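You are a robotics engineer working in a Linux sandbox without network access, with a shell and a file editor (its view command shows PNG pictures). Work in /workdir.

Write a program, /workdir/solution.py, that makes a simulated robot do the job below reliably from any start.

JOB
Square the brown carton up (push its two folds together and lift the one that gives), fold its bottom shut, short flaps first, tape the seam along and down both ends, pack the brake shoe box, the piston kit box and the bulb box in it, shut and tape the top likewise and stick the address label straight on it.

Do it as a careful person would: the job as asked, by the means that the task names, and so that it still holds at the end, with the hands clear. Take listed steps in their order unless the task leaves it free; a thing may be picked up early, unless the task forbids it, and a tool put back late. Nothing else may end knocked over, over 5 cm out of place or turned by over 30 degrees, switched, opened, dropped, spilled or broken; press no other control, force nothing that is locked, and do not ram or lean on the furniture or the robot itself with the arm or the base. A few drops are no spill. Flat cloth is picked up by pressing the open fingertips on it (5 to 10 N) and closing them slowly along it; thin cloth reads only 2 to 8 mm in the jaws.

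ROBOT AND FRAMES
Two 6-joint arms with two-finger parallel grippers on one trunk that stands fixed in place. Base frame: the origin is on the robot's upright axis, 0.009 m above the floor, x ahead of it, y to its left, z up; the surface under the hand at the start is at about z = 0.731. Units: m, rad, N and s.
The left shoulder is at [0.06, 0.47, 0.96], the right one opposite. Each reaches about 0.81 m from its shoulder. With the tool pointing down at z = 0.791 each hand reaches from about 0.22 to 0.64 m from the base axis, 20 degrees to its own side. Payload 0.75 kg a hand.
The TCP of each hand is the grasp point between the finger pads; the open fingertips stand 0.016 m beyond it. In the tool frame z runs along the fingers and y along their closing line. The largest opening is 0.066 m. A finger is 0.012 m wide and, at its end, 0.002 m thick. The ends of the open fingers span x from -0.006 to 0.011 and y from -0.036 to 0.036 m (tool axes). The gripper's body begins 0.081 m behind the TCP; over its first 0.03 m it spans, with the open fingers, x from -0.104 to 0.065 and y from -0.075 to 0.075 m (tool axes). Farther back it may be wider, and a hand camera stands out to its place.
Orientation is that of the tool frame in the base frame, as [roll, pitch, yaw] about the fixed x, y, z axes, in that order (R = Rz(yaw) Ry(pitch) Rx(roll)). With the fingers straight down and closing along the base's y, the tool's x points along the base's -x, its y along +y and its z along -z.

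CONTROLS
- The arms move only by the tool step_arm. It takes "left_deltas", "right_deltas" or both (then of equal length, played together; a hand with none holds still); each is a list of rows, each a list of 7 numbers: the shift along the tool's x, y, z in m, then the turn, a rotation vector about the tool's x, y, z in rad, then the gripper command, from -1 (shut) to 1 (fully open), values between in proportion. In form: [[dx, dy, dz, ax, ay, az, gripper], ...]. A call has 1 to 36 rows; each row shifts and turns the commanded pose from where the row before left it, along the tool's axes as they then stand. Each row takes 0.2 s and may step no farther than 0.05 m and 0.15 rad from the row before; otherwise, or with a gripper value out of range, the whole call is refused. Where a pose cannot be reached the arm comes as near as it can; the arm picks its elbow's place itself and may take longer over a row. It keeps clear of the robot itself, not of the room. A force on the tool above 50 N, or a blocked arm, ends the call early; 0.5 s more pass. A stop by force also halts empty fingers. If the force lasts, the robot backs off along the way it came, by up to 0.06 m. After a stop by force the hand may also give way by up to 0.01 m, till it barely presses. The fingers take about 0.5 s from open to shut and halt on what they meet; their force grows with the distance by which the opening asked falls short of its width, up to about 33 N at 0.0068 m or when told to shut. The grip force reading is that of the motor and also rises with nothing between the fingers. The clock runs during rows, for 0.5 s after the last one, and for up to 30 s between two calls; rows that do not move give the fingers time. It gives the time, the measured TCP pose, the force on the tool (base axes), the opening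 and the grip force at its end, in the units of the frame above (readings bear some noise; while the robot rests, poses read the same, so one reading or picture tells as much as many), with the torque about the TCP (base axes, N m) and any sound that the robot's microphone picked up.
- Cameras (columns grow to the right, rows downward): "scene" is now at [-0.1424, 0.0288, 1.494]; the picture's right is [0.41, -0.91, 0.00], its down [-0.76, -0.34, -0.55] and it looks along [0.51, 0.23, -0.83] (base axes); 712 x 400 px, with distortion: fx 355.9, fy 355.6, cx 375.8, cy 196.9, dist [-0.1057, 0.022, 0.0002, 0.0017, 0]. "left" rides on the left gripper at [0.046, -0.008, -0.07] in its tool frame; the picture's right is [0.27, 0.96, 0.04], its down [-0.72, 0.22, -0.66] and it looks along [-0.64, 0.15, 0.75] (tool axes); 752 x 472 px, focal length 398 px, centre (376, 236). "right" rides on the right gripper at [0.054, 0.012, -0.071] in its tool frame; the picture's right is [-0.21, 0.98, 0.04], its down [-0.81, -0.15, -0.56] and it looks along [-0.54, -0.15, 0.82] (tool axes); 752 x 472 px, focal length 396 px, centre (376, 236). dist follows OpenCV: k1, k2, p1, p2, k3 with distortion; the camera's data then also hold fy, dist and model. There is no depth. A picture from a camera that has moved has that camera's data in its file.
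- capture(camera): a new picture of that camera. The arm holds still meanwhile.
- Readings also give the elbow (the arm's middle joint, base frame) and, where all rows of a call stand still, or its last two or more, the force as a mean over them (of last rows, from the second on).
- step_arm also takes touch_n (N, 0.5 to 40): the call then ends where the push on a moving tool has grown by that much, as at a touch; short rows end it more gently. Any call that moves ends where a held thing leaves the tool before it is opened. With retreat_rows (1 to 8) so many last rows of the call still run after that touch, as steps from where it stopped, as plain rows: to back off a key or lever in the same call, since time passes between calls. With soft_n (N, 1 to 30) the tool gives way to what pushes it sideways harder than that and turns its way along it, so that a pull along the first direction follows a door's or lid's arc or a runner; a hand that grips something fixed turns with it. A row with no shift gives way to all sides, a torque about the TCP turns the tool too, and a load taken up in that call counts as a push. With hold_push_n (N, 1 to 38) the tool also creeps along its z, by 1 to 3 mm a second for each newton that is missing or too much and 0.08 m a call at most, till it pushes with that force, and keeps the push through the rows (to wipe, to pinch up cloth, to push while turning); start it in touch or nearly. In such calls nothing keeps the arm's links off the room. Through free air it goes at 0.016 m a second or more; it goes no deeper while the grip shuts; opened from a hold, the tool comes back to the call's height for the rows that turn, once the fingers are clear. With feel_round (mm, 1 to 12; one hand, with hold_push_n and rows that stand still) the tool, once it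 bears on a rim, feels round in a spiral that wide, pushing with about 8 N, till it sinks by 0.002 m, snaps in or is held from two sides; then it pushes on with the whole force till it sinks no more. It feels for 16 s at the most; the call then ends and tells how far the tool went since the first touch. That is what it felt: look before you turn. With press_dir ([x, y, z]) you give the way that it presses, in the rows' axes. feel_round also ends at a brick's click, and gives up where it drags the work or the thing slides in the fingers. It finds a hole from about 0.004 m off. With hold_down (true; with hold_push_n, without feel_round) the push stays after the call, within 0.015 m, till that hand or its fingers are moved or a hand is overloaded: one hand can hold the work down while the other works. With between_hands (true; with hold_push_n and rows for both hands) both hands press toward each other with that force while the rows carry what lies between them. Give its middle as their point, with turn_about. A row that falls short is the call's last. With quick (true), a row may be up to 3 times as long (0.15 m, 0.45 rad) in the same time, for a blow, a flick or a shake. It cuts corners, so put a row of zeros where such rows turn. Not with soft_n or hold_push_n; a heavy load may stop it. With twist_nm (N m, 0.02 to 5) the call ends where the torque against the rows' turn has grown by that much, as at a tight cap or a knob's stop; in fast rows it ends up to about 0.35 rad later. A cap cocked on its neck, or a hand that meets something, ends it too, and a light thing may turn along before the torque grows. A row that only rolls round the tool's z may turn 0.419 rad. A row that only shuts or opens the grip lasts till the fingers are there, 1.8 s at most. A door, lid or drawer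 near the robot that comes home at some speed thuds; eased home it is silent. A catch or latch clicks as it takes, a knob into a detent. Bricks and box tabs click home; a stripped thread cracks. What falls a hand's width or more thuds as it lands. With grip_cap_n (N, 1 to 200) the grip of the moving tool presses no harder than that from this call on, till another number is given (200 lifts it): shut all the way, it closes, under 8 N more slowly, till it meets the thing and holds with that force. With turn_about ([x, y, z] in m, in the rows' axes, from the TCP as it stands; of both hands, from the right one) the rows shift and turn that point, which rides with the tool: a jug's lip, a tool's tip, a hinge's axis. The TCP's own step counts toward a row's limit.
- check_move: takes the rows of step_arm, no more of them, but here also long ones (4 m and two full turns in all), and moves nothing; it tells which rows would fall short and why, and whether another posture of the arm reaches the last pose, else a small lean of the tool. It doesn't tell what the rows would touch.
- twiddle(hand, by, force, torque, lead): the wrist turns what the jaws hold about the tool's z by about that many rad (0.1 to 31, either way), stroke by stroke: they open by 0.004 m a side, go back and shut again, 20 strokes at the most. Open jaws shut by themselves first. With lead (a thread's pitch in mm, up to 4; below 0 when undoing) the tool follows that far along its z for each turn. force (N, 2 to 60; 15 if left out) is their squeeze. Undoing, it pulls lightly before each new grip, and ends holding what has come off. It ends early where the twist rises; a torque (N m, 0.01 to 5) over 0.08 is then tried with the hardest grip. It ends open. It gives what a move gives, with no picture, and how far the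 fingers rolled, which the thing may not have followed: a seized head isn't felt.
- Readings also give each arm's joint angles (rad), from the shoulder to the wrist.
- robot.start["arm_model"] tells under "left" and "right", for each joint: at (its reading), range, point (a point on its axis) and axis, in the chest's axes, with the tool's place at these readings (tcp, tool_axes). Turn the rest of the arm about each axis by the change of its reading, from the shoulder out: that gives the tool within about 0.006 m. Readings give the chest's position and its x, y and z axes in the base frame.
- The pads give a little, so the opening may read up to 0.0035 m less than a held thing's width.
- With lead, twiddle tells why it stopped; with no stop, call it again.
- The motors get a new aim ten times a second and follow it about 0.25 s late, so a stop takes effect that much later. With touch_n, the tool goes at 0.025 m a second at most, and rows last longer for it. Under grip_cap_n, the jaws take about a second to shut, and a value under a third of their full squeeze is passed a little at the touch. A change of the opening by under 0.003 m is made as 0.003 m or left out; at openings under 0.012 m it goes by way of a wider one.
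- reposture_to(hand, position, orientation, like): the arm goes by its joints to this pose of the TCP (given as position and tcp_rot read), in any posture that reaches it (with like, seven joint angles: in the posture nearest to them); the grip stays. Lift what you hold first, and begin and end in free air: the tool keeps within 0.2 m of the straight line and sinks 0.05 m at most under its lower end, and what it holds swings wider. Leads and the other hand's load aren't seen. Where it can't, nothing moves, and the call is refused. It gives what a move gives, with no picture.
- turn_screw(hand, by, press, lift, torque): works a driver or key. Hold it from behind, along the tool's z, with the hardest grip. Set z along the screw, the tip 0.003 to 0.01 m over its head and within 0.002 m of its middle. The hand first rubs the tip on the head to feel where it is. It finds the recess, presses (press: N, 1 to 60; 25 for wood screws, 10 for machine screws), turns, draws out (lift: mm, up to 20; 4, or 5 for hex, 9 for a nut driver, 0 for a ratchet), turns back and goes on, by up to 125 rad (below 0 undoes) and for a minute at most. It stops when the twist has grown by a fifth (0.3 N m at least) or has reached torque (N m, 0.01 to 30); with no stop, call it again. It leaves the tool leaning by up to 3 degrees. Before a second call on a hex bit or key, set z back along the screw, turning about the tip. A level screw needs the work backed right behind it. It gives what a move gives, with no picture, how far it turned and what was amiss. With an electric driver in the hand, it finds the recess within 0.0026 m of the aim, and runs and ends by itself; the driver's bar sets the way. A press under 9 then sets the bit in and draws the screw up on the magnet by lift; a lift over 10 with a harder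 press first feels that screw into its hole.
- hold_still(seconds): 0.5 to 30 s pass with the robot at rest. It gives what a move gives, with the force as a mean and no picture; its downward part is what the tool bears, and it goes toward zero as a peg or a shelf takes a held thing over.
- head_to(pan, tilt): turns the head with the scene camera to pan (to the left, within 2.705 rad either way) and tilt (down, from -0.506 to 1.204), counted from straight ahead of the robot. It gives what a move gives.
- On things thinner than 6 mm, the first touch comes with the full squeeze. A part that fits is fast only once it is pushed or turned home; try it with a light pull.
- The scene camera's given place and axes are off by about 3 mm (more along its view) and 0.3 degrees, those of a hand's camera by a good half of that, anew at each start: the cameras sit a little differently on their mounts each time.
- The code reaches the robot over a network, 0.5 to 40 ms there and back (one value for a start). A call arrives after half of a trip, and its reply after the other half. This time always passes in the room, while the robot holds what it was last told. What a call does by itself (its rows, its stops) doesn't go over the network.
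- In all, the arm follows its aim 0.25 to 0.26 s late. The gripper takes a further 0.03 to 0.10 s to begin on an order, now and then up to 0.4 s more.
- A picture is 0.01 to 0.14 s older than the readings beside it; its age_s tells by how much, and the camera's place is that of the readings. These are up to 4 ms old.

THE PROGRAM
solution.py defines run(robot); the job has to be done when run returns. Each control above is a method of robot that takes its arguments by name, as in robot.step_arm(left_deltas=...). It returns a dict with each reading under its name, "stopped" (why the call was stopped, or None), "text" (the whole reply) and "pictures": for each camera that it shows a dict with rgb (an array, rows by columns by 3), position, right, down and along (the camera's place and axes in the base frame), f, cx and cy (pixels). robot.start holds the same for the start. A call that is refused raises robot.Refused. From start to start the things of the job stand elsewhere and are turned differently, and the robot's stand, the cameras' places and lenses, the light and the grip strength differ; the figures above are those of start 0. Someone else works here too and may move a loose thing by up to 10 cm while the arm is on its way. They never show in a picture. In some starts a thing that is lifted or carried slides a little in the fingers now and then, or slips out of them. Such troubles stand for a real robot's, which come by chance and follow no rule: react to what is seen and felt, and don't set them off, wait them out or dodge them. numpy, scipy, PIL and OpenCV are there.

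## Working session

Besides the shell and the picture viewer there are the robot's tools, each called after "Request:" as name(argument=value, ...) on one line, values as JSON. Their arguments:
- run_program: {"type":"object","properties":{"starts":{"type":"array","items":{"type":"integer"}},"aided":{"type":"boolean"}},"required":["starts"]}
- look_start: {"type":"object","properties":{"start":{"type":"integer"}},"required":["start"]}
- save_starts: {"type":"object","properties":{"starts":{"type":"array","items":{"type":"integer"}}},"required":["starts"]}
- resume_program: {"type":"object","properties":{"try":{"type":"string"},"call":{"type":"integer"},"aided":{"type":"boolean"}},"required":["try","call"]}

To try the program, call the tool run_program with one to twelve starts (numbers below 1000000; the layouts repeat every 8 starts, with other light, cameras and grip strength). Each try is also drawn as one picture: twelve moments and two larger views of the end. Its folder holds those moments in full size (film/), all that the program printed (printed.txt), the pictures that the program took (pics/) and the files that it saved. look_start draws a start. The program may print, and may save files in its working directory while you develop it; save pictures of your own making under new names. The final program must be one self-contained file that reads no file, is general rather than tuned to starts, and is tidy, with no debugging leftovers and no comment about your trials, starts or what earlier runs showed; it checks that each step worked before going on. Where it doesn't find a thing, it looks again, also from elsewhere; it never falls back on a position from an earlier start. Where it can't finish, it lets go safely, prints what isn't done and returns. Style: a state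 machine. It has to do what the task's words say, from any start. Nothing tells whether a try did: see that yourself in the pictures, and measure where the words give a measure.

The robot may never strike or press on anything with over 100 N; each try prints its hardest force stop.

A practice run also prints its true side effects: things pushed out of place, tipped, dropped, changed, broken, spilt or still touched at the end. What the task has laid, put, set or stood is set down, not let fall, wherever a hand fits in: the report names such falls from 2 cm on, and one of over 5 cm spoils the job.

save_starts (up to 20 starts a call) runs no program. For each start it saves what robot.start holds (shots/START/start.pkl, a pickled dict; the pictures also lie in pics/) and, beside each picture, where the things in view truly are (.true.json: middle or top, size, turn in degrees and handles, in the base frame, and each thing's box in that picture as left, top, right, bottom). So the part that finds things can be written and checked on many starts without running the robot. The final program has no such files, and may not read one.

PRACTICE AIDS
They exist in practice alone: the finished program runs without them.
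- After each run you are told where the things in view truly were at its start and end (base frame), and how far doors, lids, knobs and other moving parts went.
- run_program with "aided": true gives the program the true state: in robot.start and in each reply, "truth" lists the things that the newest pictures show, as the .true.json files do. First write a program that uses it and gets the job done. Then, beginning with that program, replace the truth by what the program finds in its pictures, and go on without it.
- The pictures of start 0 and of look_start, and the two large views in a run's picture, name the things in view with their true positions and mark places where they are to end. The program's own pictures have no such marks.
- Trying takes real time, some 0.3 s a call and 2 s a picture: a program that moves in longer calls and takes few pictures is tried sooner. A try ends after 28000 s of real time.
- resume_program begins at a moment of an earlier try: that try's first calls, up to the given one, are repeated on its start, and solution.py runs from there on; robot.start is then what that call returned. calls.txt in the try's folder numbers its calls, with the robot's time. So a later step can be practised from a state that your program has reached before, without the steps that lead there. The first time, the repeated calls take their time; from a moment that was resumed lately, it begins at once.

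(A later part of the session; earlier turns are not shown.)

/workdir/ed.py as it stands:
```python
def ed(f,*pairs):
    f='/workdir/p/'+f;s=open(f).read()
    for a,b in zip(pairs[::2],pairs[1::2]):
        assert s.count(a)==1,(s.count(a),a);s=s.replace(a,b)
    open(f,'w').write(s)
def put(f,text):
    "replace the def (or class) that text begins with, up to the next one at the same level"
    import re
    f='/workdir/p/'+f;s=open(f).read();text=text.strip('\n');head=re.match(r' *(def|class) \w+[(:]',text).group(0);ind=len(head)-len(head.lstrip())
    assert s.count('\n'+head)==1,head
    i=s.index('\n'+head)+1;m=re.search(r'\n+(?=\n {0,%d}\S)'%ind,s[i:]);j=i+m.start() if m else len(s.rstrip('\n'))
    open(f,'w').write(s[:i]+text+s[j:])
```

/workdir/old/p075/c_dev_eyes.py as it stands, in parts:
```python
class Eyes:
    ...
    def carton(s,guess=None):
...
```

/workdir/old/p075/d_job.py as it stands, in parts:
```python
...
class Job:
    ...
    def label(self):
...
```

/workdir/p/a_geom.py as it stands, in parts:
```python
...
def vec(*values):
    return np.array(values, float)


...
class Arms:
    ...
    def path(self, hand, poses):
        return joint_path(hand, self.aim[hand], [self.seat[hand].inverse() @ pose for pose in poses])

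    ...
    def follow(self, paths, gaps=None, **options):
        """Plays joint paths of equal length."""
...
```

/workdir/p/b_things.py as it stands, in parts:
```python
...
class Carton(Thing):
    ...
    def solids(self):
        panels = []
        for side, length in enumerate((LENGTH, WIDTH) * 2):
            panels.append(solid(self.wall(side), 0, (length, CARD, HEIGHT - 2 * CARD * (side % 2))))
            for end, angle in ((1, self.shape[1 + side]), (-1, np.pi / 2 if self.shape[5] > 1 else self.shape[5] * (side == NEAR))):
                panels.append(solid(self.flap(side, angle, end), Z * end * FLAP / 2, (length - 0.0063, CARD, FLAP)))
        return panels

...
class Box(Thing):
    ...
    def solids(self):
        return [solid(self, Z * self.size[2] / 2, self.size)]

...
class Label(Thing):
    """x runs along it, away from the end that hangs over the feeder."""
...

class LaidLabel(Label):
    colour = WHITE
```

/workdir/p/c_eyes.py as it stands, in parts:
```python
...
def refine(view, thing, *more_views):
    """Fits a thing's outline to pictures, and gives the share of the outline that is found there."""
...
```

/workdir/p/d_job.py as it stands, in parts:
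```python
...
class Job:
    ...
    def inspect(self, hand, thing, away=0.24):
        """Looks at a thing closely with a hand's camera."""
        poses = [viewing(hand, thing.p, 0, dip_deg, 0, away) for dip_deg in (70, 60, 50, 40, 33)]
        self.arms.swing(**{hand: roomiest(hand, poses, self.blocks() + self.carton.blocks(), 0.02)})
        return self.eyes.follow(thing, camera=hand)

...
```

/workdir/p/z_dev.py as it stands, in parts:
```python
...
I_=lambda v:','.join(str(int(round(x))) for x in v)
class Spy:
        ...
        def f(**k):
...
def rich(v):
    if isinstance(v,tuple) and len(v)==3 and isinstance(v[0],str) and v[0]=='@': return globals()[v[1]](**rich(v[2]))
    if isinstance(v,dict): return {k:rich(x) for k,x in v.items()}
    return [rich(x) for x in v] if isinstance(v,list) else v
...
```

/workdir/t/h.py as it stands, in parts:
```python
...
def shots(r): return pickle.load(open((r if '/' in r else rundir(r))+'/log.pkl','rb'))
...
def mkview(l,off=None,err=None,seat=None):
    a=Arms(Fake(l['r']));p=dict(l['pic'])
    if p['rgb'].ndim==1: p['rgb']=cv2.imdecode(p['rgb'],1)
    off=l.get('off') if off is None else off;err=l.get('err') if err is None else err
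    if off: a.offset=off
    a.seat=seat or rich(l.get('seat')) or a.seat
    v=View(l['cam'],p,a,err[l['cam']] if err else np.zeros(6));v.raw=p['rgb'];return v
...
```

```bash
cd /workdir && sed -n 1,290p p/d_job.py; sed -n 945,1016p p/d_job.py
```

```text
# ---------------------------------------------------------------- the job

PARK = {hand: Pose(vec(0.33, -0.35 * SIDE[hand], 1.12), axes(-Z, -X)) for hand in HANDS}
VIEWPOINTS = ((0, 55, 0, 0.36), (-35, 55, 10, 0.3), (-30, 65, 80, 0.3), (0, 75, 130, 0.3), (20, 60, 60, 0.22), (35, 55, -10, 0.3),
              (30, 65, -80, 0.3), (0, 75, -130, 0.3), (-20, 60, -60, 0.22))
STAND_PLACE = ((0.395, 0.021), (-0.115, 0.03), (rad(-59), 0.05))
FOLDING_DRIFT = vec(0.002, -0.005, 0, rad(3))
WORK_PLACE = ((0.4, 0.018), (-0.12, 0.03), (rad(-59), 0.03))
REST_PLACE = ((0.38, 0.05), (-0.08, 0.08), (rad(-75), 0.2))
PACK_PLACE = ((0.35, 0.05), (-0.04, 0.06), (rad(-90), 0.17))
FOLD_SPANS = ((0, 0.053), (0.01, 0.036), (-0.01, 0.036), (0.018, 0.02), (-0.018, 0.02))
SHIFTING = (0, 13, 13, 0.033), (0, 13, 13, 0)
GUN_ALOFT = rad([0, 0, 70, 0, 110])
WRIST_FLIP = rad([[4, 8, 65, 111, 107, -68], [4, 8, 65, 90, 12, -91], [4, 8, 65, 90, -12, -91], [10, -5, 96, 27, -17, -27]])
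CREASED = (48, 87, 40, 87)
SQUEEZE, CROSSING, MOST_DROOP_DEG, ROLLER_DRIFT = 13, 0.23, 50, 0.01
GUN_SPARE = 0.088  # with less reach to spare, the shoulder cannot lift the tape gun
STEPS = ('square the carton up', 'shut and tape the bottom', 'pack the boxes', 'shut and tape the top', 'stick the label on')
SHUTTING = ('true_up', 'fold_short', 'fold_far', 'fold_near', 'hold_flaps', 'take_gun', 'check_tape')
TAPING = ('right_gun', 'tape', 'lift_gun', 'put_gun', 'fetch_gun')
PACKING = ('pick_box', 'free_box', 'fetch_box', 'place_box')
STEP_BACK = {**dict.fromkeys(SHUTTING, 'check_place'), **dict.fromkeys(TAPING, 'check_gun'), **dict.fromkeys(PACKING, 'check_box'),
             'square': 'check_square', 'check_gun': 'fetch_gun', 'lay_label': 'find_label', 'check_label': 'find_label'}


def clamp(middle, yaw, roll_deg, dips_deg, clearance, gap=0.043):
    """Both hands' fingertips on the end walls; they hold only while the dips stay under about 16 degrees."""
    along = level(yaw)
    up, poses = turn(along, rad(roll_deg)) @ Z, {}
    for hand, dip in zip(HANDS, rad(dips_deg)):
        inward = -SIDE[hand] * along
        spot = middle - inward * (LENGTH / 2 + CARD + clearance + 0.006 * abs(sin(dip)))
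        poses[hand] = fingertips(spot, axes(inward * cos(dip) - up * sin(dip), -up), gap)
    return poses


def pinch(carton, hand, side, angle_deg, gap=None):
    """The hand at its own end of a long flap that stands at that angle."""
    flap = carton.flap(side, rad(angle_deg))
    inward = -SIDE[hand] * carton.R[:, 0]
    R = axes(inward * cos(rad(22)) - flap.R[:, 2] * sin(rad(22)), -flap.R[:, 2])
    return fingertips(flap.at(0, 0, 0.048) - inward * (LENGTH / 2 - 0.022), R, gap)


def on_edge(flap, R):
    """The shut hand with the back of its lower finger on a flap's edge."""
    return Pose(flap.at(0, -CARD / 2, FLAP) + R @ vec(0.007, 0.0065 * np.sign(R[2, 1]), -0.003), R, 0)


def on_near_flap(carton, angle_deg, off=0.0):
    R = axes(dipped(carton.R[:, 1], 45 + angle_deg / 7), -carton.R[:, 0])
    return fingertips(carton.flap(NEAR, rad(angle_deg)).at(0.026, -CARD / 2 - off, 0.056), R, 0)


def on_far_flap(carton, angle_deg, off=0.0, gap=0.0, lean_deg=14):
    """The left hand's far finger on the far flap; as the jaws open, the other one passes over the seam."""
    u, flap = carton.R[:, 0], carton.flap(FAR, rad(angle_deg))
    R = turn(u, rad(-lean_deg)) @ axes(dipped(u, 62), -Z)
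    return fingertips(flap.at(0.05, -CARD / 2 - off, 0.049), R, gap, x=0.009, y=gap / 2 + 0.001)


def gun_grip(gun, gap=None, hold=GUN_PICK):
    """The right hand on the handle, a little askew if the wrist could not turn far enough otherwise."""
    grip = Pose(gun.p, gun.R) @ hold
    return roomiest('right', [Pose(grip.p, turn(Z, skew) @ grip.R, gap) for skew in rad([0, 4, -4, 8, -8])], [])


def gun_raised(gun, share, hold):
    """The way up from the table: an arc about the gun's head, which may stay down as it swivels in the jaws, then straight on."""
    angle, arm = min(1.6 * share ** 2, rad(MOST_DROOP_DEG)), GUN_ROLLER[0] - GUN_PIVOT[0]
    return gun_grip(gun, None, hold).moved(arm * (gun.R[:, 0] * (1 - cos(angle)) + Z * (sin(angle) + 1.6 * share ** 2 - angle)))


def gun_laying(gun, way):
    """The right hand's poses, from above the gun till clear of it, as it rolls a gun that stands on edge past its balance."""
    grip = Pose(gun.at(-0.08, -0.017, 0), axes(-Z, way * gun.R[:, 0]), 0.054)
    rolled = [Pose(grip.p + (gun.R[:, 2] * 0.03 + Z * 0.004) * s, turn(gun.R[:, 0], rad(45) * s) @ grip.R) for s in (0.5, 1)]
    return [grip.back(0.14), grip, *rolled, rolled[1].back(0.08)]


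def gun_at(lid, along, height, lean_deg):
    """The gun's pose for a place of the roller, leaning the way it travels; at steep leans it tilts to keep the wrist off the deck."""
    lid = lid @ nudge(vec(0, 0, 0, -rad(np.interp(lean_deg, [50, 70], [0, 6])), 0, 0), -Z * 0.035)
    R = lid.R @ turn(Y, -rad(lean_deg)) @ np.column_stack([-Z, X, -Y])
    return Pose(lid.at(along, 0, height) - R @ GUN_ROLLER, R)


def gun_beside(carton, droop, off=0.0, up=0.0):
    """The right hand with the gun's side against the carton's right end, if the gun droops by that share of the most it can."""
    wall = Pose(carton.at(LENGTH / 2 + CARD + GUN_THICKNESS / 2 + off, -0.04, 0), turn(Z, rad(84)) @ carton.R)
    return gun_at(wall, 0, up, 10) @ swivel(-rad(MOST_DROOP_DEG + 15) * droop) @ GUN_GRIP


def steepest_lean(arms, lid, height):
    """The farther the handle leans at the left end, the less the roller's push pries the jaws open."""
    def margin(lean_deg):
        pose = gun_at(lid, -LENGTH / 2 - CARD - ROLLER_RADIUS, height, lean_deg) @ GUN_GRIP
        off_deck = min(room('right', hand, []) for hand in (pose, arms.as_read('right', pose)))
        return min(0.005, off_deck - 0.005, spare_reach('right', pose) - GUN_SPARE)

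    return max(range(86, 58, -1), key=margin)


def steady(lid, up):
    """The left hand near the lid's far corner, out of the gun's way."""
    away = lid.R @ level(rad(126))
    return fingertips(lid.at(-0.065, 0.054, up), axes(dipped(-away, 48), np.cross(Z, away)), 0)


def on_label(lid, along, up=0.0):
    return fingertips(lid.at(along, 0, up), axes(dipped(-lid.R[:, 0], 64), -Z), 0.04, x=0.009)


def viewing(hand, target, aside_deg, dip_deg, roll_deg, away):
    """The hand pose from which its camera sees a target above the fingers."""
    sight = dipped(level(heading(target - SHOULDER[hand]) + SIDE[hand] * rad(aside_deg)), dip_deg)
    R = turn(sight, SIDE[hand] * rad(roll_deg)) @ axes(sight, -Z) @ turn(Y, rad(28))
    return Pose(target - sight * away - R @ vec(0.05, 0, -0.07), R, WIDE)


def box_grip(box, way, lean_deg, from_end, bite, dip_deg):
    """The left hand across a box, dipped along it one way or the other and leaning toward the robot."""
    (length, width, height), along = box.size, box.R[:, 0] * way * np.sign(box.R[:, 0] @ level(rad(-80)))
    lean = rad(lean_deg) * np.sign(np.cross(Z, along) @ (box.p - SHOULDER['left']))
    jut = (bite + width / 2 * abs(sin(lean))) * np.tan(lean)
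    top = Pose(box.p + along * (length / 2 - from_end) + Z * height, turn(along, lean))
    gap = width * cos(lean) + abs(jut) + 0.016
    return top @ fingertips(-Z * bite - np.cross(Z, along) * jut / 2, axes(dipped(along, dip_deg), -along), min(gap, WIDE), x=0)


def best_box_grip(box, blocks):
    """The room for the first grip that has enough, its manner, and whether the box can be packed with it."""
    packing = [(way, lean, *box.hold) for lean in range(0, 7 if box.size[1] > 0.048 else 13, 2) for way in (1, -1)]
    by_end = [(way, lean, box.size[0] - 0.022, 0.013, dip) for lean in range(0, 29, 2) for dip in (65, 80, 55, 45) for way in (1, -1)]

    def margin(manner):
        grip = box_grip(box, *manner)
        return min(0.001, room('left', grip, blocks), spare_reach('left', grip.back(0.1)) - 0.006)

    best = max(packing + by_end, key=margin)
    return margin(best), best, best in packing


def behind_box(box, way, across, aside_deg, dip_deg):
    """The shut left hand at the end from which it pushes a box one way or the other."""
    (length, width, height), outward = box.size, level(heading(box.p - SHOULDER['left']) + rad(aside_deg))
    return fingertips(box.at(-way * (length / 2 + 0.018), across * width, height - 0.014), axes(dipped(outward, dip_deg), -outward), 0)


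def box_slot(carton, slot, box, height):
    """The left hand with a box at a height over its place: slots 1 and -1 are at the carton's ends, 0 between them."""
    w, (from_end, bite, dip_deg) = carton.R[:, 1], box.hold
    lowered = np.interp(height, [0.075, CROSSING], [1, 0])
    lean, aside, across = mix((rad(12), -0.03, 0.012), (rad(18) * slot, 0.059 * slot, 0.069 - from_end), lowered)
    spot = carton.at(aside, across, 0.009 - HEIGHT / 2 + height + box.size[2] - bite + abs(sin(lean)) * box.size[1] / 2)
    return fingertips(spot, turn(w, -lean) @ axes(dipped(w, dip_deg), -w), x=0)


class Job:
    """A state machine: each state is a method that does one step, checks it and names the next state."""

    def __init__(self, robot):
        self.arms = Arms(robot)
        self.eyes = Eyes(robot, self.arms)
        self.state = 'survey'
        self.upright = self.taped = False
        self.table = self.carton = self.gun = self.label = None
        self.boxes, self.other_stances, self.fold_height = [], [], 0.0028
        self.gun_place = self.taken_at = self.set_at = None
        self.failed, self.troubles, self.box_tries, self.steps_done = None, Counter(), Counter(), 0

    def run(self):
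        while self.state != 'done':
            checkpoint(self)  #D
            try:
                self.state = getattr(self, self.state)()
            except (Trouble, self.arms.robot.Refused) as trouble:
                print(f'{self.state}: {trouble}')
                note(f'TROUBLE {trouble}')  #D
                self.troubles[self.state] += 1
                self.failed = self.failed if self.state == 'recover' else self.state
                self.state = 'recover' if self.troubles['recover'] < 4 else 'give_up'
        checkpoint(self)  #D

    def recover(self):
        """Frees and parks the hands, and goes back far enough to try the failed step again."""
        arms, clear = self.arms, PARK['left'].p[2] - 0.08
        has_gun = arms.gap['right'] == 0 and arms.width('right') > 0.015
        if self.failed in ('fold_far', 'fold_near'):
            arms.jaws('left', 0.03)
        if has_gun and self.failed in ('tape', 'lift_gun') and self.held_gun().R[1, 2] < -0.95:
            self.lift_gun()
        for hand, laden in (('right', has_gun), ('left', self.taken_at)):
            arms.withdraw(hand, 0 if laden else 0.04, clear + 0.08 * bool(laden))
            if not laden:
                arms.swing(**{hand: arms.aim[hand] * (0.3, 1, 1, 1, 1, 1)})
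        if has_gun:
            self.put_gun()
        arms.swing(**PARK)
        if self.failed not in ('lay_label', 'rub_label', 'check_label'):
            self.let_go()
        return STEP_BACK.get(self.failed, self.failed) if self.troubles[self.failed] < 5 else 'give_up'

    def let_go(self):
        """Puts what the left hand holds back where it was taken, and opens the hand."""
        arms, grip, self.taken_at = self.arms, self.taken_at, None
        if grip and arms.gap['left'] == 0 and (arms.width('left') > 0.02 or not self.boxes):
            grip = replace(grip, gap=None)
            arms.swing(left=grip.back(0.05).moved(Z * 0.06))
            arms.line(0.008, left=grip)
            arms.jaws('left', arms.width('left') + 0.014)
            arms.line(left=grip.back(0.09))
            arms.swing(left=PARK['left'])
        arms.jaws('left', WIDE)

    def give_up(self):
        with suppress(Trouble, self.arms.robot.Refused):
            self.let_go()
        print('Not done: ' + '; '.join(STEPS[self.steps_done:]))
        return 'done'

    def look(self):
        self.carton = self.eyes.follow(self.carton, *self.other_stances)
        return self.carton

    def inspect(self, hand, thing, away=0.24):
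        """Looks at a thing closely with a hand's camera."""
        poses = [viewing(hand, thing.p, 0, dip_deg, 0, away) for dip_deg in (70, 60, 50, 40, 33)]
        self.arms.swing(**{hand: roomiest(hand, poses, self.blocks() + self.carton.blocks(), 0.02)})
        return self.eyes.follow(thing, camera=hand)

    def rests_on(self, hand, pose):
        miss = self.arms.pose(hand).p - pose.p
        return abs(miss[2]) < 0.006 and norm(miss) < 0.02

    def held_gun(self):
        """The gun in the right hand, in the frame of the carton's lid."""
        return self.carton.lid().inverse() @ self.arms.pose('right') @ GUN_GRIP.inverse()

    def label_lies(self, within, within_deg):
        lid, view = self.look().lid(), self.eyes.view()
        label, share = refine(view, search(view, LaidLabel(lid.p, lid.R), range(-9, 10, 3), 0.04))
        log('  laid', I_(1000 * (label.p - lid.p)), deg(heading(lid.R.T @ label.R[:, 0])), share)  #D
        return share > label.likeness and label.near(lid, within, within_deg)

    def blocks(self, but=None):
        return [block for thing in (self.gun, self.label, *self.boxes) if thing is not but for block in thing.blocks()]

    def slide_room(self, box, goal):
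        """The least room for a box on its straight way to a goal."""
        blocks = self.blocks(but=box) + self.carton.blocks()
        way = {s: box.solids()[0] + (goal.p - box.p) * s for s in (0.2, 0.4, 0.6, 0.8, 1)}
        margins = [min(distance(hull, block), distance(block, hull)) + 0.008 * (1 - s) for s, hull in way.items() for block in blocks]
        return min(*margins, (goal.p - self.table.p) @ self.table.R[:, 0] - 0.05)

    def survey(self):
        arms, eyes = self.arms, self.eyes
        eyes.face(attempt=self.troubles['survey'])
        for hand in HANDS:
            arms.take_up(hand)
        arms.swing(**PARK)
        views = [eyes.view()]
        carton = find_carton(views[0])
        for hand in HANDS:
            for viewpoint in VIEWPOINTS:
                pose = viewing(hand, carton.at(SIDE[hand] * 0.06, 0, 0), *viewpoint)
                if spare_reach(hand, pose) > 0.02 and joint_room(best_posture(hand, [pose])) > 0.1:
                    arms.swing(**{hand: pose})
                    views.append(eyes.view(hand))
            arms.swing(**{hand: PARK[hand]})
        views.append(eyes.view())
        self.carton, shares = eyes.calibrate(views, carton)
        log('shares', I_(np.array(shares) * 100))  #D
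        require(min(shares[0], shares[-1], np.median(shares)) > 0.55, 'the pictures of the flat carton do not agree')
        eyes.face()
        self.table, self.gun, self.label, self.boxes = eyes.find_rest(self.carton)
        return 'square'

    def square(self):
        """Pushes the folds together, lifts the right one and takes it well past upright, since the card springs back."""
        arms, carton, blocks = self.arms, self.look(), self.blocks()
        u, foot = carton.R[:, 0], carton.wall(NEAR).at(0, -CARD / 2, 0)
        start = 2.7 if carton.shape[0] < rad(10) else deg(carton.shape[0])
        sliding = max(28, start), 78

        def at_fold(hand, along, height, tilt_deg, aside, gap):
            outward = SIDE[hand] * u
            spot = foot + outward * LENGTH / 2 + u * along + np.cross(Z, u) * aside + Z * height
            return fingertips(spot, axes(dipped(-outward, 90 - tilt_deg), outward), gap, x=-0.004)


    def check_place(self):
        """After a trouble in folding or taping: the flaps have sprung back, and the carton may have been moved."""
        self.carton = self.carton.sprung_back()
        return self.next_fold() if self.look().near(self.set_at, 0.025, 12) else 'shift'

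    def take_label(self):
        arms, carton = self.arms, self.look()
        self.label = label = self.inspect('left', self.eyes.follow(self.label, masks=carton.solids()))
        free_end, (along, across, _) = label.at(0.014 - LABEL_LENGTH / 2, 0, 0), label.R.T
        grips = [fingertips(free_end, turn(Z, skew) @ axes(dipped(along, 18), across * way), 0.02, x=0)
                 for skew in rad([0, -12, -24]) for way in (1, -1)]
        grip = max(grips, key=lambda grip: min(0.01, *(room('left', grip.back(back), carton.blocks()) for back in (0, 0.06, 0.12))))
        arms.swing(left=[grip.back(0.06).moved(Z * 0.1), grip])
        arms.line(left=grip.back(0.04))
        note('before', 'left')  #D
        arms.line(0.006, left=grip)
        arms.jaws('left', 0)
        self.taken_at = grip = replace(grip, gap=0)
        arms.line(0.006, left=grip.back(0.085).moved(Z * 0.025))
        arms.line(0.01, left=grip.back(0.135).moved(Z * 0.1))
        note('pulled', 'left')  #D
        return 'lay_label'

    def lay_label(self):
        """Sets the drooping end on the lid, brings the pinched end down in an arc and pins the label to free the finger from its glue."""
        arms, lid = self.arms, self.look().lid()
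        u, R = lid.R[:, 0], lid.R @ turn(Y, rad(4)) @ self.label.R.T @ self.taken_at.R

        def left(angle_deg, gap=0.0):
            return fingertips(lid.at(LABEL_LENGTH / 2 - 0.1 * cos(rad(angle_deg)), 0, 0.005 + 0.1 * sin(rad(angle_deg))), R, gap, x=0)

        arms.swing(left=left(35).moved(Z * 0.04))
        self.eyes.confirm(self.carton)
        arms.line(0.01, left=left(35).moved(Z * 0.01))
        require(label_hangs(self.eyes.view(), lid), 'the label is not in the jaws')
        arms.sweep(lambda s: {'left': left(35 * (1 - s))}, 15)
        arms.swing(right=[on_label(lid, 0.03, 0.1), on_label(lid, -0.05)])
        arms.line(right=on_label(lid, 0.03, 0.012))
        arms.line(0.005, right=arms.pressing('right', on_label(lid, 0.03), -Z * 14), rest=2)
        arms.jaws('left', 0.008)
        arms.line(0.003, left=left(0, 0.008).moved(-u * 0.03 + Z * 0.004))
        arms.line(left=left(0, 0.008).moved(-u * 0.08 + Z * 0.08))
        arms.line(0.01, right=on_label(lid, 0.03, 0.1))
        arms.swing(**PARK)
        return 'rub_label'

    def rub_label(self):
        arms, lid = self.arms, self.look().lid()
        arms.swing(right=[on_label(lid, 0.03, 0.1), on_label(lid, -0.05)])
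        for along in np.linspace(0.047, -0.047, 6):
            arms.line(right=on_label(lid, along, 0.014))
            arms.line(0.006, right=arms.pressing('right', on_label(lid, along), -Z * 10), rest=2)
            arms.line(0.01, right=on_label(lid, along, 0.016))
        arms.line(right=on_label(lid, -0.047, 0.1))
        arms.swing(**PARK)
        return 'check_label'

    def check_label(self):
        require(self.label_lies(0.04, 8), 'the label does not lie straight on the lid')
        return 'done'

    def find_label(self):
        """After a trouble in laying it: the label is still on its feeder, on the lid or on the fingers."""
        if refine(self.eyes.view(), self.label)[1] > 0.8:
            self.taken_at = None
            return 'take_label'
        return 'rub_label' if self.label_lies(0.06, 15) else 'lay_label'


def run(robot):
    Job(robot).run()
```

```bash
cd /workdir && cat t/h.py && cat p/z_dev.py && cat > t/lz2.py <<'E'
import sys;sys.path.insert(0,'/workdir/t')
from h import *
from multiprocessing import Pool
class LZ(Label): spread=(0.02,0.02,0.02,0.2)
def one(r):
    L=shots(r);S=[l for l in L if l['tag']=='look label' and l['cam']=='left']
    if not S: return (0,'')
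    l=S[0];v=mkview(l);g=rich(l['guess']);f0,s0=refine(v,g);f,s=refine(v,LZ(g.p,g.R))
    t=[t for x in L[:30] for t in x['truth'] if t['name']=='address label']
    B=[l for l in L if l['tag']=='before' and l['cam']=='left']
    b=''
    if B:
        fb,sb=refine(mkview(B[-1]),f); b=f'{I_((fb.p-g.p)*1000)} {sb:.2f}'
    return abs(f.p[2]-g.p[2]),f"{r.split('/')[-1]:14s} fix {I_((f0.p-g.p)*1000):8s} {s0:.2f} z {I_((f.p-g.p)*1000):10s} {s:.2f} size {t[0]['size'] if t else ''} before {b}"
if __name__=='__main__':
    R=sorted(Pool(4).map(one,[d for a in sys.argv[1:] for d in sorted(glob.glob(f'/workdir/runs/{a}*'))]))[::-1]
    print('\n'.join(x[1] for x in R[:24] if x[1]));print(np.round([x[0]*1000 for x in R[24:]]))
E
ls runs | tail -40 | tr '\n' ' '; python3 t/lz2.py 164 149 148
```

```text
import sys,types,pickle,glob,json,time,os,numpy as np
m=types.ModuleType('sol');sys.modules['sol']=m
exec(compile(''.join(open(f).read() for f in sorted(glob.glob('/workdir/p/*.py'))),'s','exec'),m.__dict__);from sol import *
sys.path.insert(0,'/workdir/t');from mont import mont
class Fake:
    def __init__(s,r): s.start=r
def rundir(r): return sorted(glob.glob('/workdir/runs/'+r+'*'))[-1]
def shots(r): return pickle.load(open((r if '/' in r else rundir(r))+'/log.pkl','rb'))
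from scipy.optimize import least_squares
def mkview(l,off=None,err=None,seat=None):
    a=Arms(Fake(l['r']));p=dict(l['pic'])
    if p['rgb'].ndim==1: p['rgb']=cv2.imdecode(p['rgb'],1)
    off=l.get('off') if off is None else off;err=l.get('err') if err is None else err
    if off: a.offset=off
    a.seat=seat or rich(l.get('seat')) or a.seat
    v=View(l['cam'],p,a,err[l['cam']] if err else np.zeros(6));v.raw=p['rgb'];return v
def draw(v,*things,crop=None,s=1,reach=3):
    im=v.raw[...,::-1].copy();im[v.blind>0]=im[v.blind>0]*0.7+np.array([50,0,0]);im=cv2.resize(im,None,fx=s,fy=s,interpolation=cv2.INTER_CUBIC if s>1 else cv2.INTER_AREA)
    for t in things:
        W,N=v.outline(t.solids())
        for p in v.project(W@np.vstack(t.solids())): cv2.circle(im,tuple(np.int32((p+.5)*s)),1,(0,0,255),-1)
        for p in v.edges(t,reach).pixels: cv2.circle(im,tuple(np.int32((p+.5)*s)),1,(0,255,0),-1)
    if crop:
        c=np.int32(v.project(things[0].p)*s);w,h=np.int32(np.array(crop)*s);im=cv2.getRectSubPix(im,(int(w),int(h)),(float(c[0]),float(c[1])))
    return im
def flat_truth(T):
    T={t['name'].replace('brown carton ',''):t for t in T} if isinstance(T,list) else T
    u=level(rad(T['brown carton']['yaw']));u*=-np.sign(u[1]);R=np.column_stack([u,Z,np.cross(u,Z)])
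    return Carton(vec(*T['brown carton']['centre'])+R@(level(rad(2))*0.075+Y*0.002),R,rad([2,0,0,0,0,0]))
def diff(a,b,per=np.pi): return f"d({I_((a.p-b.p)*1000)}) {deg(wrap(heading(a.R[:,0])-heading(b.R[:,0]),per)):.1f}"
def final(r,i=-1):
    sv,tr=pickle.load(open(rundir(r)+'/saves.pkl','rb'));a,b,c,T=pickle.loads(sv[i][2]);return rich(a),rich(b),rich(c),T
def cal76(n):
    "views, carton, and truth moved into the calibrated frame"
    off,err,seat,c=pickle.load(open('/workdir/t/cal76.pkl','rb'))[n];c=rich(c);L=shots(f'076_start{n}');V=[mkview(l,off,err,rich(seat)) for l in L];T=final(f'076_start{n}')[3]
    for v,l in zip(V,L): v.tag=l['tag']
    T={**json.load(open('/workdir/t/extra.json'))[str(n)],**T};t=flat_truth(T);G=Pose(c.p,c.R)@Pose(t.p,t.R).inverse()
    return V,c,{k:G@Pose(vec(*x['centre']),turn(Z,rad(x['yaw']))) for k,x in T.items() if x.get('yaw') is not None and 'centre' in x},T
def wire(v,solids,im=None,col=(0,255,0)):
    im=v.raw[...,::-1].copy() if im is None else im
    for s in solids: cv2.polylines(im,[cv2.convexHull(np.int32(v.project(s)*16))],True,col,1,cv2.LINE_AA,4)
    return im
def cut(im,c,w,h,s=1): return cv2.resize(cv2.getRectSubPix(im,(w,h),tuple(map(float,c))),None,fx=s,fy=s,interpolation=cv2.INTER_CUBIC)
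def grid(ims,n): ims=ims+[ims[0]*0]*(-len(ims)%n);cv2.imwrite('/workdir/t/a.png',np.vstack([np.hstack(ims[i:i+n]) for i in range(0,len(ims),n)]))
def gauge(L):
    "map from the true frame into the calibrated one, for a run that began with the survey"
    i=[i for i,l in enumerate(L) if l['tag']=='look carton'][0];c=rich(L[i]['job'])['carton'];t=flat_truth([t for l in L[:i+1] for t in l['truth']])
    return Pose(c.p,c.R)@Pose(t.p,t.R).inverse()
import pickle, base64, traceback, time, zlib
np.set_printoptions(precision=4,suppress=True,linewidth=200)
DEVOFF={0:[[0.32,0,-0.45,-0.54,1.11,-2.83],[-1.31,-0.1,-0.1,3.11,0.6,-1.52]],3:[[0.56,-0.14,0.57,-0.97,-1.76,-2.38],[0.9,-0.33,0.94,-0.86,-3.14,3.08]]}
def log(*a):
    with open('log.txt','a') as f: print(*a,file=f)
I_=lambda v:','.join(str(int(round(x))) for x in v)
class Spy:
    def __init__(s,robot): s.r=robot;s.start=robot.start;s.Refused=robot.Refused;s.n=DEV['call'];s.shots=[];s.T={};s.seen={};s.moved=set();s.saves=[];s.trace=[];s.job=None;s.snd=[]
    def __getattr__(s,name):
        def f(**k):
            r=getattr(s.r,name)(**k);s.n+=1
            if name=='capture':
                a=s.job.arms;p=dict(r['pictures'][k['camera']]);p['rgb']=cv2.imencode('.png',p['rgb'])[1].ravel()
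                s.shots.append(dict(cam=k['camera'],tag=s.job.state,pic=p,off=dict(a.offset),seat=plain(a.seat),err=dict(s.job.eyes.mount_error),job=plain({k:v for k,v in s.job.__dict__.items() if k not in('arms','eyes')}),r={k:v for k,v in {**a.reply,**r}.items() if k not in('pictures','truth')},truth=r.get('truth'),n=s.n))
                s.seen={t['name'].replace('brown carton ',''):t for t in r.get('truth') or []};s.T.update(s.seen)
            else:
                s.moved|={h for h in HANDS if h+'_deltas' in k}
                s.trace.append((s.n,s.job.state,{h:(s.job.arms.aim[h]-s.job.arms.offset[h],s.job.arms.command(h),s.job.arms.lead[h],0,h+'_deltas' in k) for h in HANDS},{k:v for k,v in r.items() if k not in('pictures','truth')}))
                if r.get('stopped'): log('  STOP',s.n,r['stopped'])
                s.snd+=[l[7:] for l in r['text'].split('\n') if l.startswith('heard')]
                ex=[l for l in r['text'].split('\n') if not any(k in l for k in('time_s','_position','tcp_rot','_force','mean force','torque:','gripper_w','joint angles','elbow:','chest','head pan','joints allow','stops so','stopped in','heard'))]
                if ex and name!='check_move': log('  note',s.n,ex)
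            return r
        return f
def note(tag='',cam='scene',*more):
    a=SPY.job.arms;T=SPY.seen if cam=='' else {}
    if cam and DEV['pics']: SPY.capture(camera=cam);SPY.shots[-1]['tag']=tag;T=SPY.seen
    log(' ',f'[{len(SPY.shots)-1}]' if cam is not None else '',tag,*[f"{h[0]}({I_(a.pose(h).p*1000)}) lag({I_(a.lag(h)*1000)}) F({I_(a.reply[h+'_force'])}) w{a.width(h)*1000:.0f}" for h in HANDS if h in SPY.moved],'|',
        *['sq%.0f'%(180-t['now'] if 'back' in n else t['now']) for n,t in T.items() if 'wall' in n][:1],*sorted(f"{''.join(w[0] for w in n.split()[1::-1])}{t['now']:.0f}" for n,t in T.items() if 'flap' in n and abs(t['now'])>1.5 and not(SPY.job.upright and 'bottom' in n and t['now']>88)),
        *[f"{n[:3]}({I_(vec(*T[n]['centre'])*1000)}){T[n].get('yaw',0):.0f}/{T[n].get('tilt','')}" for n in DEV['watch'] if n in T],*pivot(T),*SPY.snd,*more);SPY.moved=set();SPY.snd=[]
def pivot(T):
    a=SPY.job.arms;t=T.get('red tape gun')
    if t and a.load['right'][1]:
        h=(a.pose('right')@GUN_GRIP.inverse()).R.T@(vec(*t['centre'])-vec(*t['handles'][0]));yield 'droop%.0f'%deg(np.arctan2(-h[2],h[0]))
def seen(g,f,share,*more):
    SPY.shots[-1].update(guess=plain(g),found=plain(f),tag='look '+f.name)
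    note(f"look {f.name[:5]}({I_([*f.p*1000,deg(heading(f.R[:,0]))])}) by({I_([*(f.p-g.p)[:2]*1000,deg(wrap(heading(f.R[:,0])-heading(g.R[:,0])))])}) {I_(deg(np.ravel(f.shape)))} {share:.2f}",'',*more)
TAPE=[]
def gunrel(job):
    SPY.capture(camera='scene');SPY.shots.pop();T=SPY.seen;t=T.get('red tape gun');R=job.carton.lid().R
    if not t or 'brown carton' not in T: return ''
    c=vec(*T['brown carton']['centre']);g=job.arms.pose('right')@GUN_GRIP.inverse()
    return f"c{np.round((c-job.carton.p)@R*1000,1)} g{np.round((vec(*t['centre'])-c)@R*1000,1)} h{np.round((vec(*t['handles'][0])-c)@R*1000,1)} tq{job.arms.reply['right_wrist_torque']@R[:,1]:.2f}"
def trueroller(job):
    if 'roller' not in DEV['watch']: return ''
    SPY.capture(camera='scene');SPY.shots.pop();t=SPY.seen.get('red tape gun');L=job.carton.lid();C=SPY.T['brown carton']
    if not t: return '[?]'
    ends=[vec(*x['centre']) for n,x in SPY.seen.items() if n in [f"{e} {'top' if job.upright else 'bottom'} flap" for e in('left','right')]]
    if len(ends)==2: d=(ends[0]-ends[1])*(1,1,0);SPY.L=Pose((ends[0]+ends[1])/2+Z*.0055,turn(Z,heading(d*np.sign(d[0]))))
    L=getattr(SPY,'__dict__').get('L',L).inverse();c,h=(L.at(*p) for p in (t['centre'],t['handles'][0]));y=c[1]+(c-h)[1]*1.6;sw=deg((c-h)[1]/.088)
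    c,h=complex(*c[::2]),complex(*h[::2]);k=(c-h)/complex(.088,.017);r=c+k/abs(k)*complex(.141,-.05)
    return f"[{r.real*1e3:.0f},{y*1e3:.0f},{r.imag*1e3:.0f} s{sw:.0f} yaw{deg(np.arcsin(job.held_gun().R[0,2])):.0f} w{job.arms.width('right')*1e4:.0f} F{I_(job.arms.reply['right_force']@job.carton.lid().R)}]\n"
def inhand(job):
    if 'roller' not in DEV['watch']: return ''
    SPY.capture(camera='right');SPY.shots.pop();t=SPY.seen.get('red tape gun')
    if not t: SPY.capture(camera='scene');SPY.shots.pop();t=SPY.seen.get('red tape gun')
    if not t: return '[?]'
    L=job.arms.pose('right').inverse();c,h=(L.at(*p) for p in (t['centre'],t['handles'][0]));d=c-h;a=np.arctan2(d[2],d[0]);k=-complex(c[0],c[2])*np.exp(-1j*a)
    return f"c{I_(c*1000)} h{I_(h*1000)} droop{deg(a):.0f} tcp({k.real*1e3:.1f},{-k.imag*1e3:.1f}) w{job.arms.width('right')*1e3:.1f}"
def checkpoint(job):
    if TAPE: log('  roll',*TAPE);TAPE.clear()
    d={k:v for k,v in job.__dict__.items() if k not in('arms','eyes')}
    SPY.saves.append((job.state,SPY.n,pickle.dumps((plain(d),plain({k:v for k,v in job.arms.__dict__.items() if k not in('robot','reply')}),plain({k:v for k,v in job.eyes.__dict__.items() if k not in('robot','arms')}),SPY.T)),{k:v for k,v in job.arms.reply.items() if k!='pictures'}))
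    log(f"== {len(SPY.saves)-1} {job.state} call {SPY.n} t={job.arms.reply['time_s']:.0f}")
    if len(SPY.saves)>DEV['count'] or sum(job.troubles.values())>DEV['troubles'] or (len(SPY.saves)>1 and job.state==DEV['stop']): raise KeyboardInterrupt
def plain(v):
    if hasattr(v,'__dataclass_fields__'): return ('@',type(v).__name__,plain(v.__dict__))
    if isinstance(v,dict): return {k:plain(x) for k,x in v.items()}
    return [plain(x) for x in v] if isinstance(v,list) else v
def rich(v):
    if isinstance(v,tuple) and len(v)==3 and isinstance(v[0],str) and v[0]=='@': return globals()[v[1]](**rich(v[2]))
    if isinstance(v,dict): return {k:rich(x) for k,x in v.items()}
    return [rich(x) for x in v] if isinstance(v,list) else v
def run(robot):
    global SPY
    SPY=Spy(robot);job=SPY.job=Job(SPY)
    if DEV['saved']:
        a,b,c,SPY.T=pickle.loads(base64.b64decode(DEV['saved']));job.__dict__.update(rich(a));job.arms.__dict__.update(rich(b));job.eyes.__dict__.update(rich(c))
    if DEV['state']: job.state=DEV['state']
    job.troubles=Counter()
    job.box_tries=Counter(job.box_tries);job.arms.sounds=Counter(job.arms.sounds)
    try: job.run()
    except KeyboardInterrupt: pass
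    except Exception: log(traceback.format_exc()[-700:]);print('EXCEPTION')
    pickle.dump(SPY.shots,open('log.pkl','wb'));pickle.dump((SPY.saves,SPY.trace),open('saves.pkl','wb'))
150_start125 150_start126 150_start127 150_start2038 151_start121 151_start126 151_start2038 152_start126 153_start121 154_start126 154_start52 154_start68 154_start69 154_start70 154_start71 154_start72 154_start73 154_start74 154_start75 155_start126 156_start126 157_start126 158_start126 159_start126 160_start126 161_start126 162_start126 163_start126 164_start76 164_start77 164_start78 164_start79 164_start80 164_start81 164_start82 164_start83 164_start84 164_start85 164_start86 164_start87 164_start85    fix -11,13,0 0.49 z -2,8,-7    0.97 size [0.076, 0.114, 0.0] before 
149_start101   fix -4,6,0   0.97 z -2,5,-4    0.99 size [0.076, 0.114, 0.0] before 
149_start52    fix -5,4,0   0.79 z -2,4,-3    0.99 size [0.076, 0.114, 0.0] before 
149_start112   fix 1,2,0    0.99 z 2,2,-3     0.99 size [0.076, 0.114, 0.0] before 
164_start78    fix 5,-2,0   0.97 z 3,-1,2     0.97 size [0.076, 0.114, 0.0] before 
164_start79    fix 3,1,0    0.98 z 4,0,-1     0.98 size [0.076, 0.114, 0.0] before 
164_start82    fix -1,3,0   0.98 z 0,2,-1     0.98 size [0.076, 0.114, 0.0] before 
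164_start87    fix 5,-1,0   0.98 z 6,-1,-1    0.97 size [0.076, 0.114, 0.0] before 
149_start65    fix 0,1,0    0.98 z 1,1,-1     0.98 size [0.076, 0.114, 0.0] before 
149_start51    fix 1,2,0    0.98 z 1,2,-1     0.98 size [0.076, 0.114, 0.0] before 
164_start76    fix 2,0,0    0.98 z 1,0,1      0.98 size [0.076, 0.114, 0.0] before 
164_start80    fix 6,-2,0   0.98 z 6,-2,1     0.98 size [0.076, 0.114, 0.0] before 
164_start84    fix 0,5,0    0.99 z 0,5,-1     0.99 size [0.076, 0.114, 0.0] before 
149_start64    fix 5,0,0    0.99 z 5,0,0      0.99 size [0.076, 0.114, 0.0] before 
149_start66    fix -1,1,0   0.99 z 0,1,0      0.98 size [0.076, 0.114, 0.0] before 
164_start83    fix 2,2,0    0.99 z 2,2,0      0.99 size [0.076, 0.114, 0.0] before 
149_start67    fix 3,0,0    0.97 z 2,0,0      0.98 size [0.076, 0.114, 0.0] before 
164_start81    fix 2,2,0    0.94 z 2,2,0      0.94 size [0.076, 0.114, 0.0] before 
164_start77    fix 1,1,0    0.98 z 2,1,0      0.98 size [0.076, 0.114, 0.0] before 
164_start86    fix 2,-1,0   0.98 z 2,-1,0     0.98 size [0.076, 0.114, 0.0] before 
[]
```

```bash
cd /workdir && cat > /tmp/e.py <<'E'
from ed import *
ed('b_things.py','''class LaidLabel(Label):''','''class NearLabel(Label):
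    """Seen so closely that its size tells its height."""
    spread = (0.02, 0.02, 0.02, 0.2)


class LaidLabel(Label):''')
ed('d_job.py','''        self.label = label = self.inspect('left', self.eyes.follow(self.label, masks=carton.solids()))
''','''        self.label = self.eyes.follow(self.label, masks=carton.solids())
        near = self.inspect('left', NearLabel(self.label.p, self.label.R))
        self.label = label = Label(vec(*near.p[:2], (near.p[2] + self.label.p[2]) / 2), near.R)
''')
E
python3 - < /tmp/e.py; grep -n "^==" runs/164_start85/log.txt | tail -14
```

```text
260:== 45 check_gun call 578 t=1184
262:== 46 check_tape call 579 t=1184
267:== 47 take_label call 585 t=1192
272:== 48 recover call 589 t=1195
273:== 49 take_label call 601 t=1214
278:== 50 recover call 605 t=1217
279:== 51 take_label call 617 t=1236
284:== 52 recover call 621 t=1239
285:== 53 take_label call 633 t=1257
290:== 54 recover call 637 t=1261
291:== 55 take_label call 649 t=1279
296:== 56 recover call 653 t=1283
297:== 57 give_up call 665 t=1301
298:== 58 done call 666 t=1302
```

```bash
cd /workdir && ./mk2 -r 164_start85 -i 47 -t 3
```

```text
resume 164_start85 call 585 take_label
built 2025 lines
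```

Request:
resume_program(try="164_start85", call=585, aided=true)

```text
start 85: the program ran to its end; ended at 1290 s after 54 calls; force stops 0; side effects: none; picture: runs/165_start85/film.png
truly, at the start (base frame, m): brown carton middle [0.446, -0.056, 0.748], turned -101.0 degrees; brake shoe box middle [0.664, 0.099, 0.766], turned 97.0 degrees; brown carton inside top [0.402, -0.047, 0.825], turned -101.0 degrees; piston kit box middle [0.432, 0.139, 0.768], turned 97.0 degrees; bulb box middle [0.569, 0.195, 0.764], turned -89.0 degrees; address label middle [0.741, 0.217, 0.822], turned -128.0 degrees; brown carton back bottom flap middle [0.329, -0.185, 0.757], turned to 0.0 degrees (shut 90.0, open 0.0); brown carton back wall middle [0.416, -0.203, 0.757], turned to 178.0 degrees (shut 90.0, open 0.0); brown carton front bottom flap middle [0.359, -0.038, 0.748], turned to 0.0 degrees (shut 90.0, open 0.0); brown carton left bottom flap middle [0.369, -0.005, 0.755], turned to 0.0 degrees (shut 90.0, open 0.0); brown carton left wall middle [0.453, -0.022, 0.755], turned to 2.0 degrees (shut 90.0, open 0.0); brown carton back top flap middle [0.503, -0.22, 0.757], turned to 0.0 degrees (shut 90.0, open 0.0); brown carton front top flap middle [0.533, -0.074, 0.748], turned to 0.0 degrees (shut 90.0, open 0.0); brown carton left top flap middle [0.536, -0.038, 0.755], turned to 0.0 degrees (shut 90.0, open 0.0); red tape gun middle [0.481, -0.432, 0.776], turned 28.0 degrees; label feeder middle [0.762, 0.202, 0.784], turned -128.0 degrees
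truly, at the end (base frame, m): address label middle [0.418, -0.107, 0.851], turned -144.0 degrees; brown carton back top flap middle [0.391, -0.13, 0.849], turned to 90.3 degrees (shut 90.0, open 0.0); brown carton right top flap middle [0.462, -0.168, 0.846], turned to 90.0 degrees (shut 90.0, open 0.0); brown carton back wall middle [0.359, -0.152, 0.799], turned to 91.4 degrees (shut 90.0, open 0.0); brown carton right wall middle [0.485, -0.199, 0.799], turned to 88.6 degrees (shut 90.0, open 0.0); red tape gun middle [0.477, -0.44, 0.776], turned 27.0 degrees; brown carton front top flap middle [0.452, -0.083, 0.849], turned to 90.3 degrees (shut 90.0, open 0.0); brown carton left top flap middle [0.381, -0.045, 0.846], turned to 90.0 degrees (shut 90.0, open 0.0)
truly, parts that move: brown carton back bottom flap turns from 90 (shut) to 0 (open) degrees: 0 at the start, -1.1 to 90.3 on the way, 90 at the end; brown carton back wall turns from 90 (shut) to 0 (open) degrees: 178 at the start, 45 to 178 on the way, 91.4 at the end; brown carton front bottom flap turns from 90 (shut) to 0 (open) degrees: 0 at the start, -0.2 to 90.3 on the way, 90 at the end; brown carton left bottom flap turns from 90 (shut) to 0 (open) degrees: 0 at the start, 0 to 132.9 on the way, 89.7 at the end; brown carton left wall turns from 90 (shut) to 0 (open) degrees: 2 at the start, 2 to 135 on the way, 88.6 at the end; brown carton back top flap turns from 90 (shut) to 0 (open) degrees: 0 at the start, -2.7 to 90.3 on the way, 90.3 at the end; brown carton front top flap turns from 90 (shut) to 0 (open) degrees: 0 at the start, -1.4 to 90.3 on the way, 90.3 at the end; brown carton left top flap turns from 90 (shut) to 0 (open) degrees: 0 at the start, 0 to 121.6 on the way, 90 at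 the end
```

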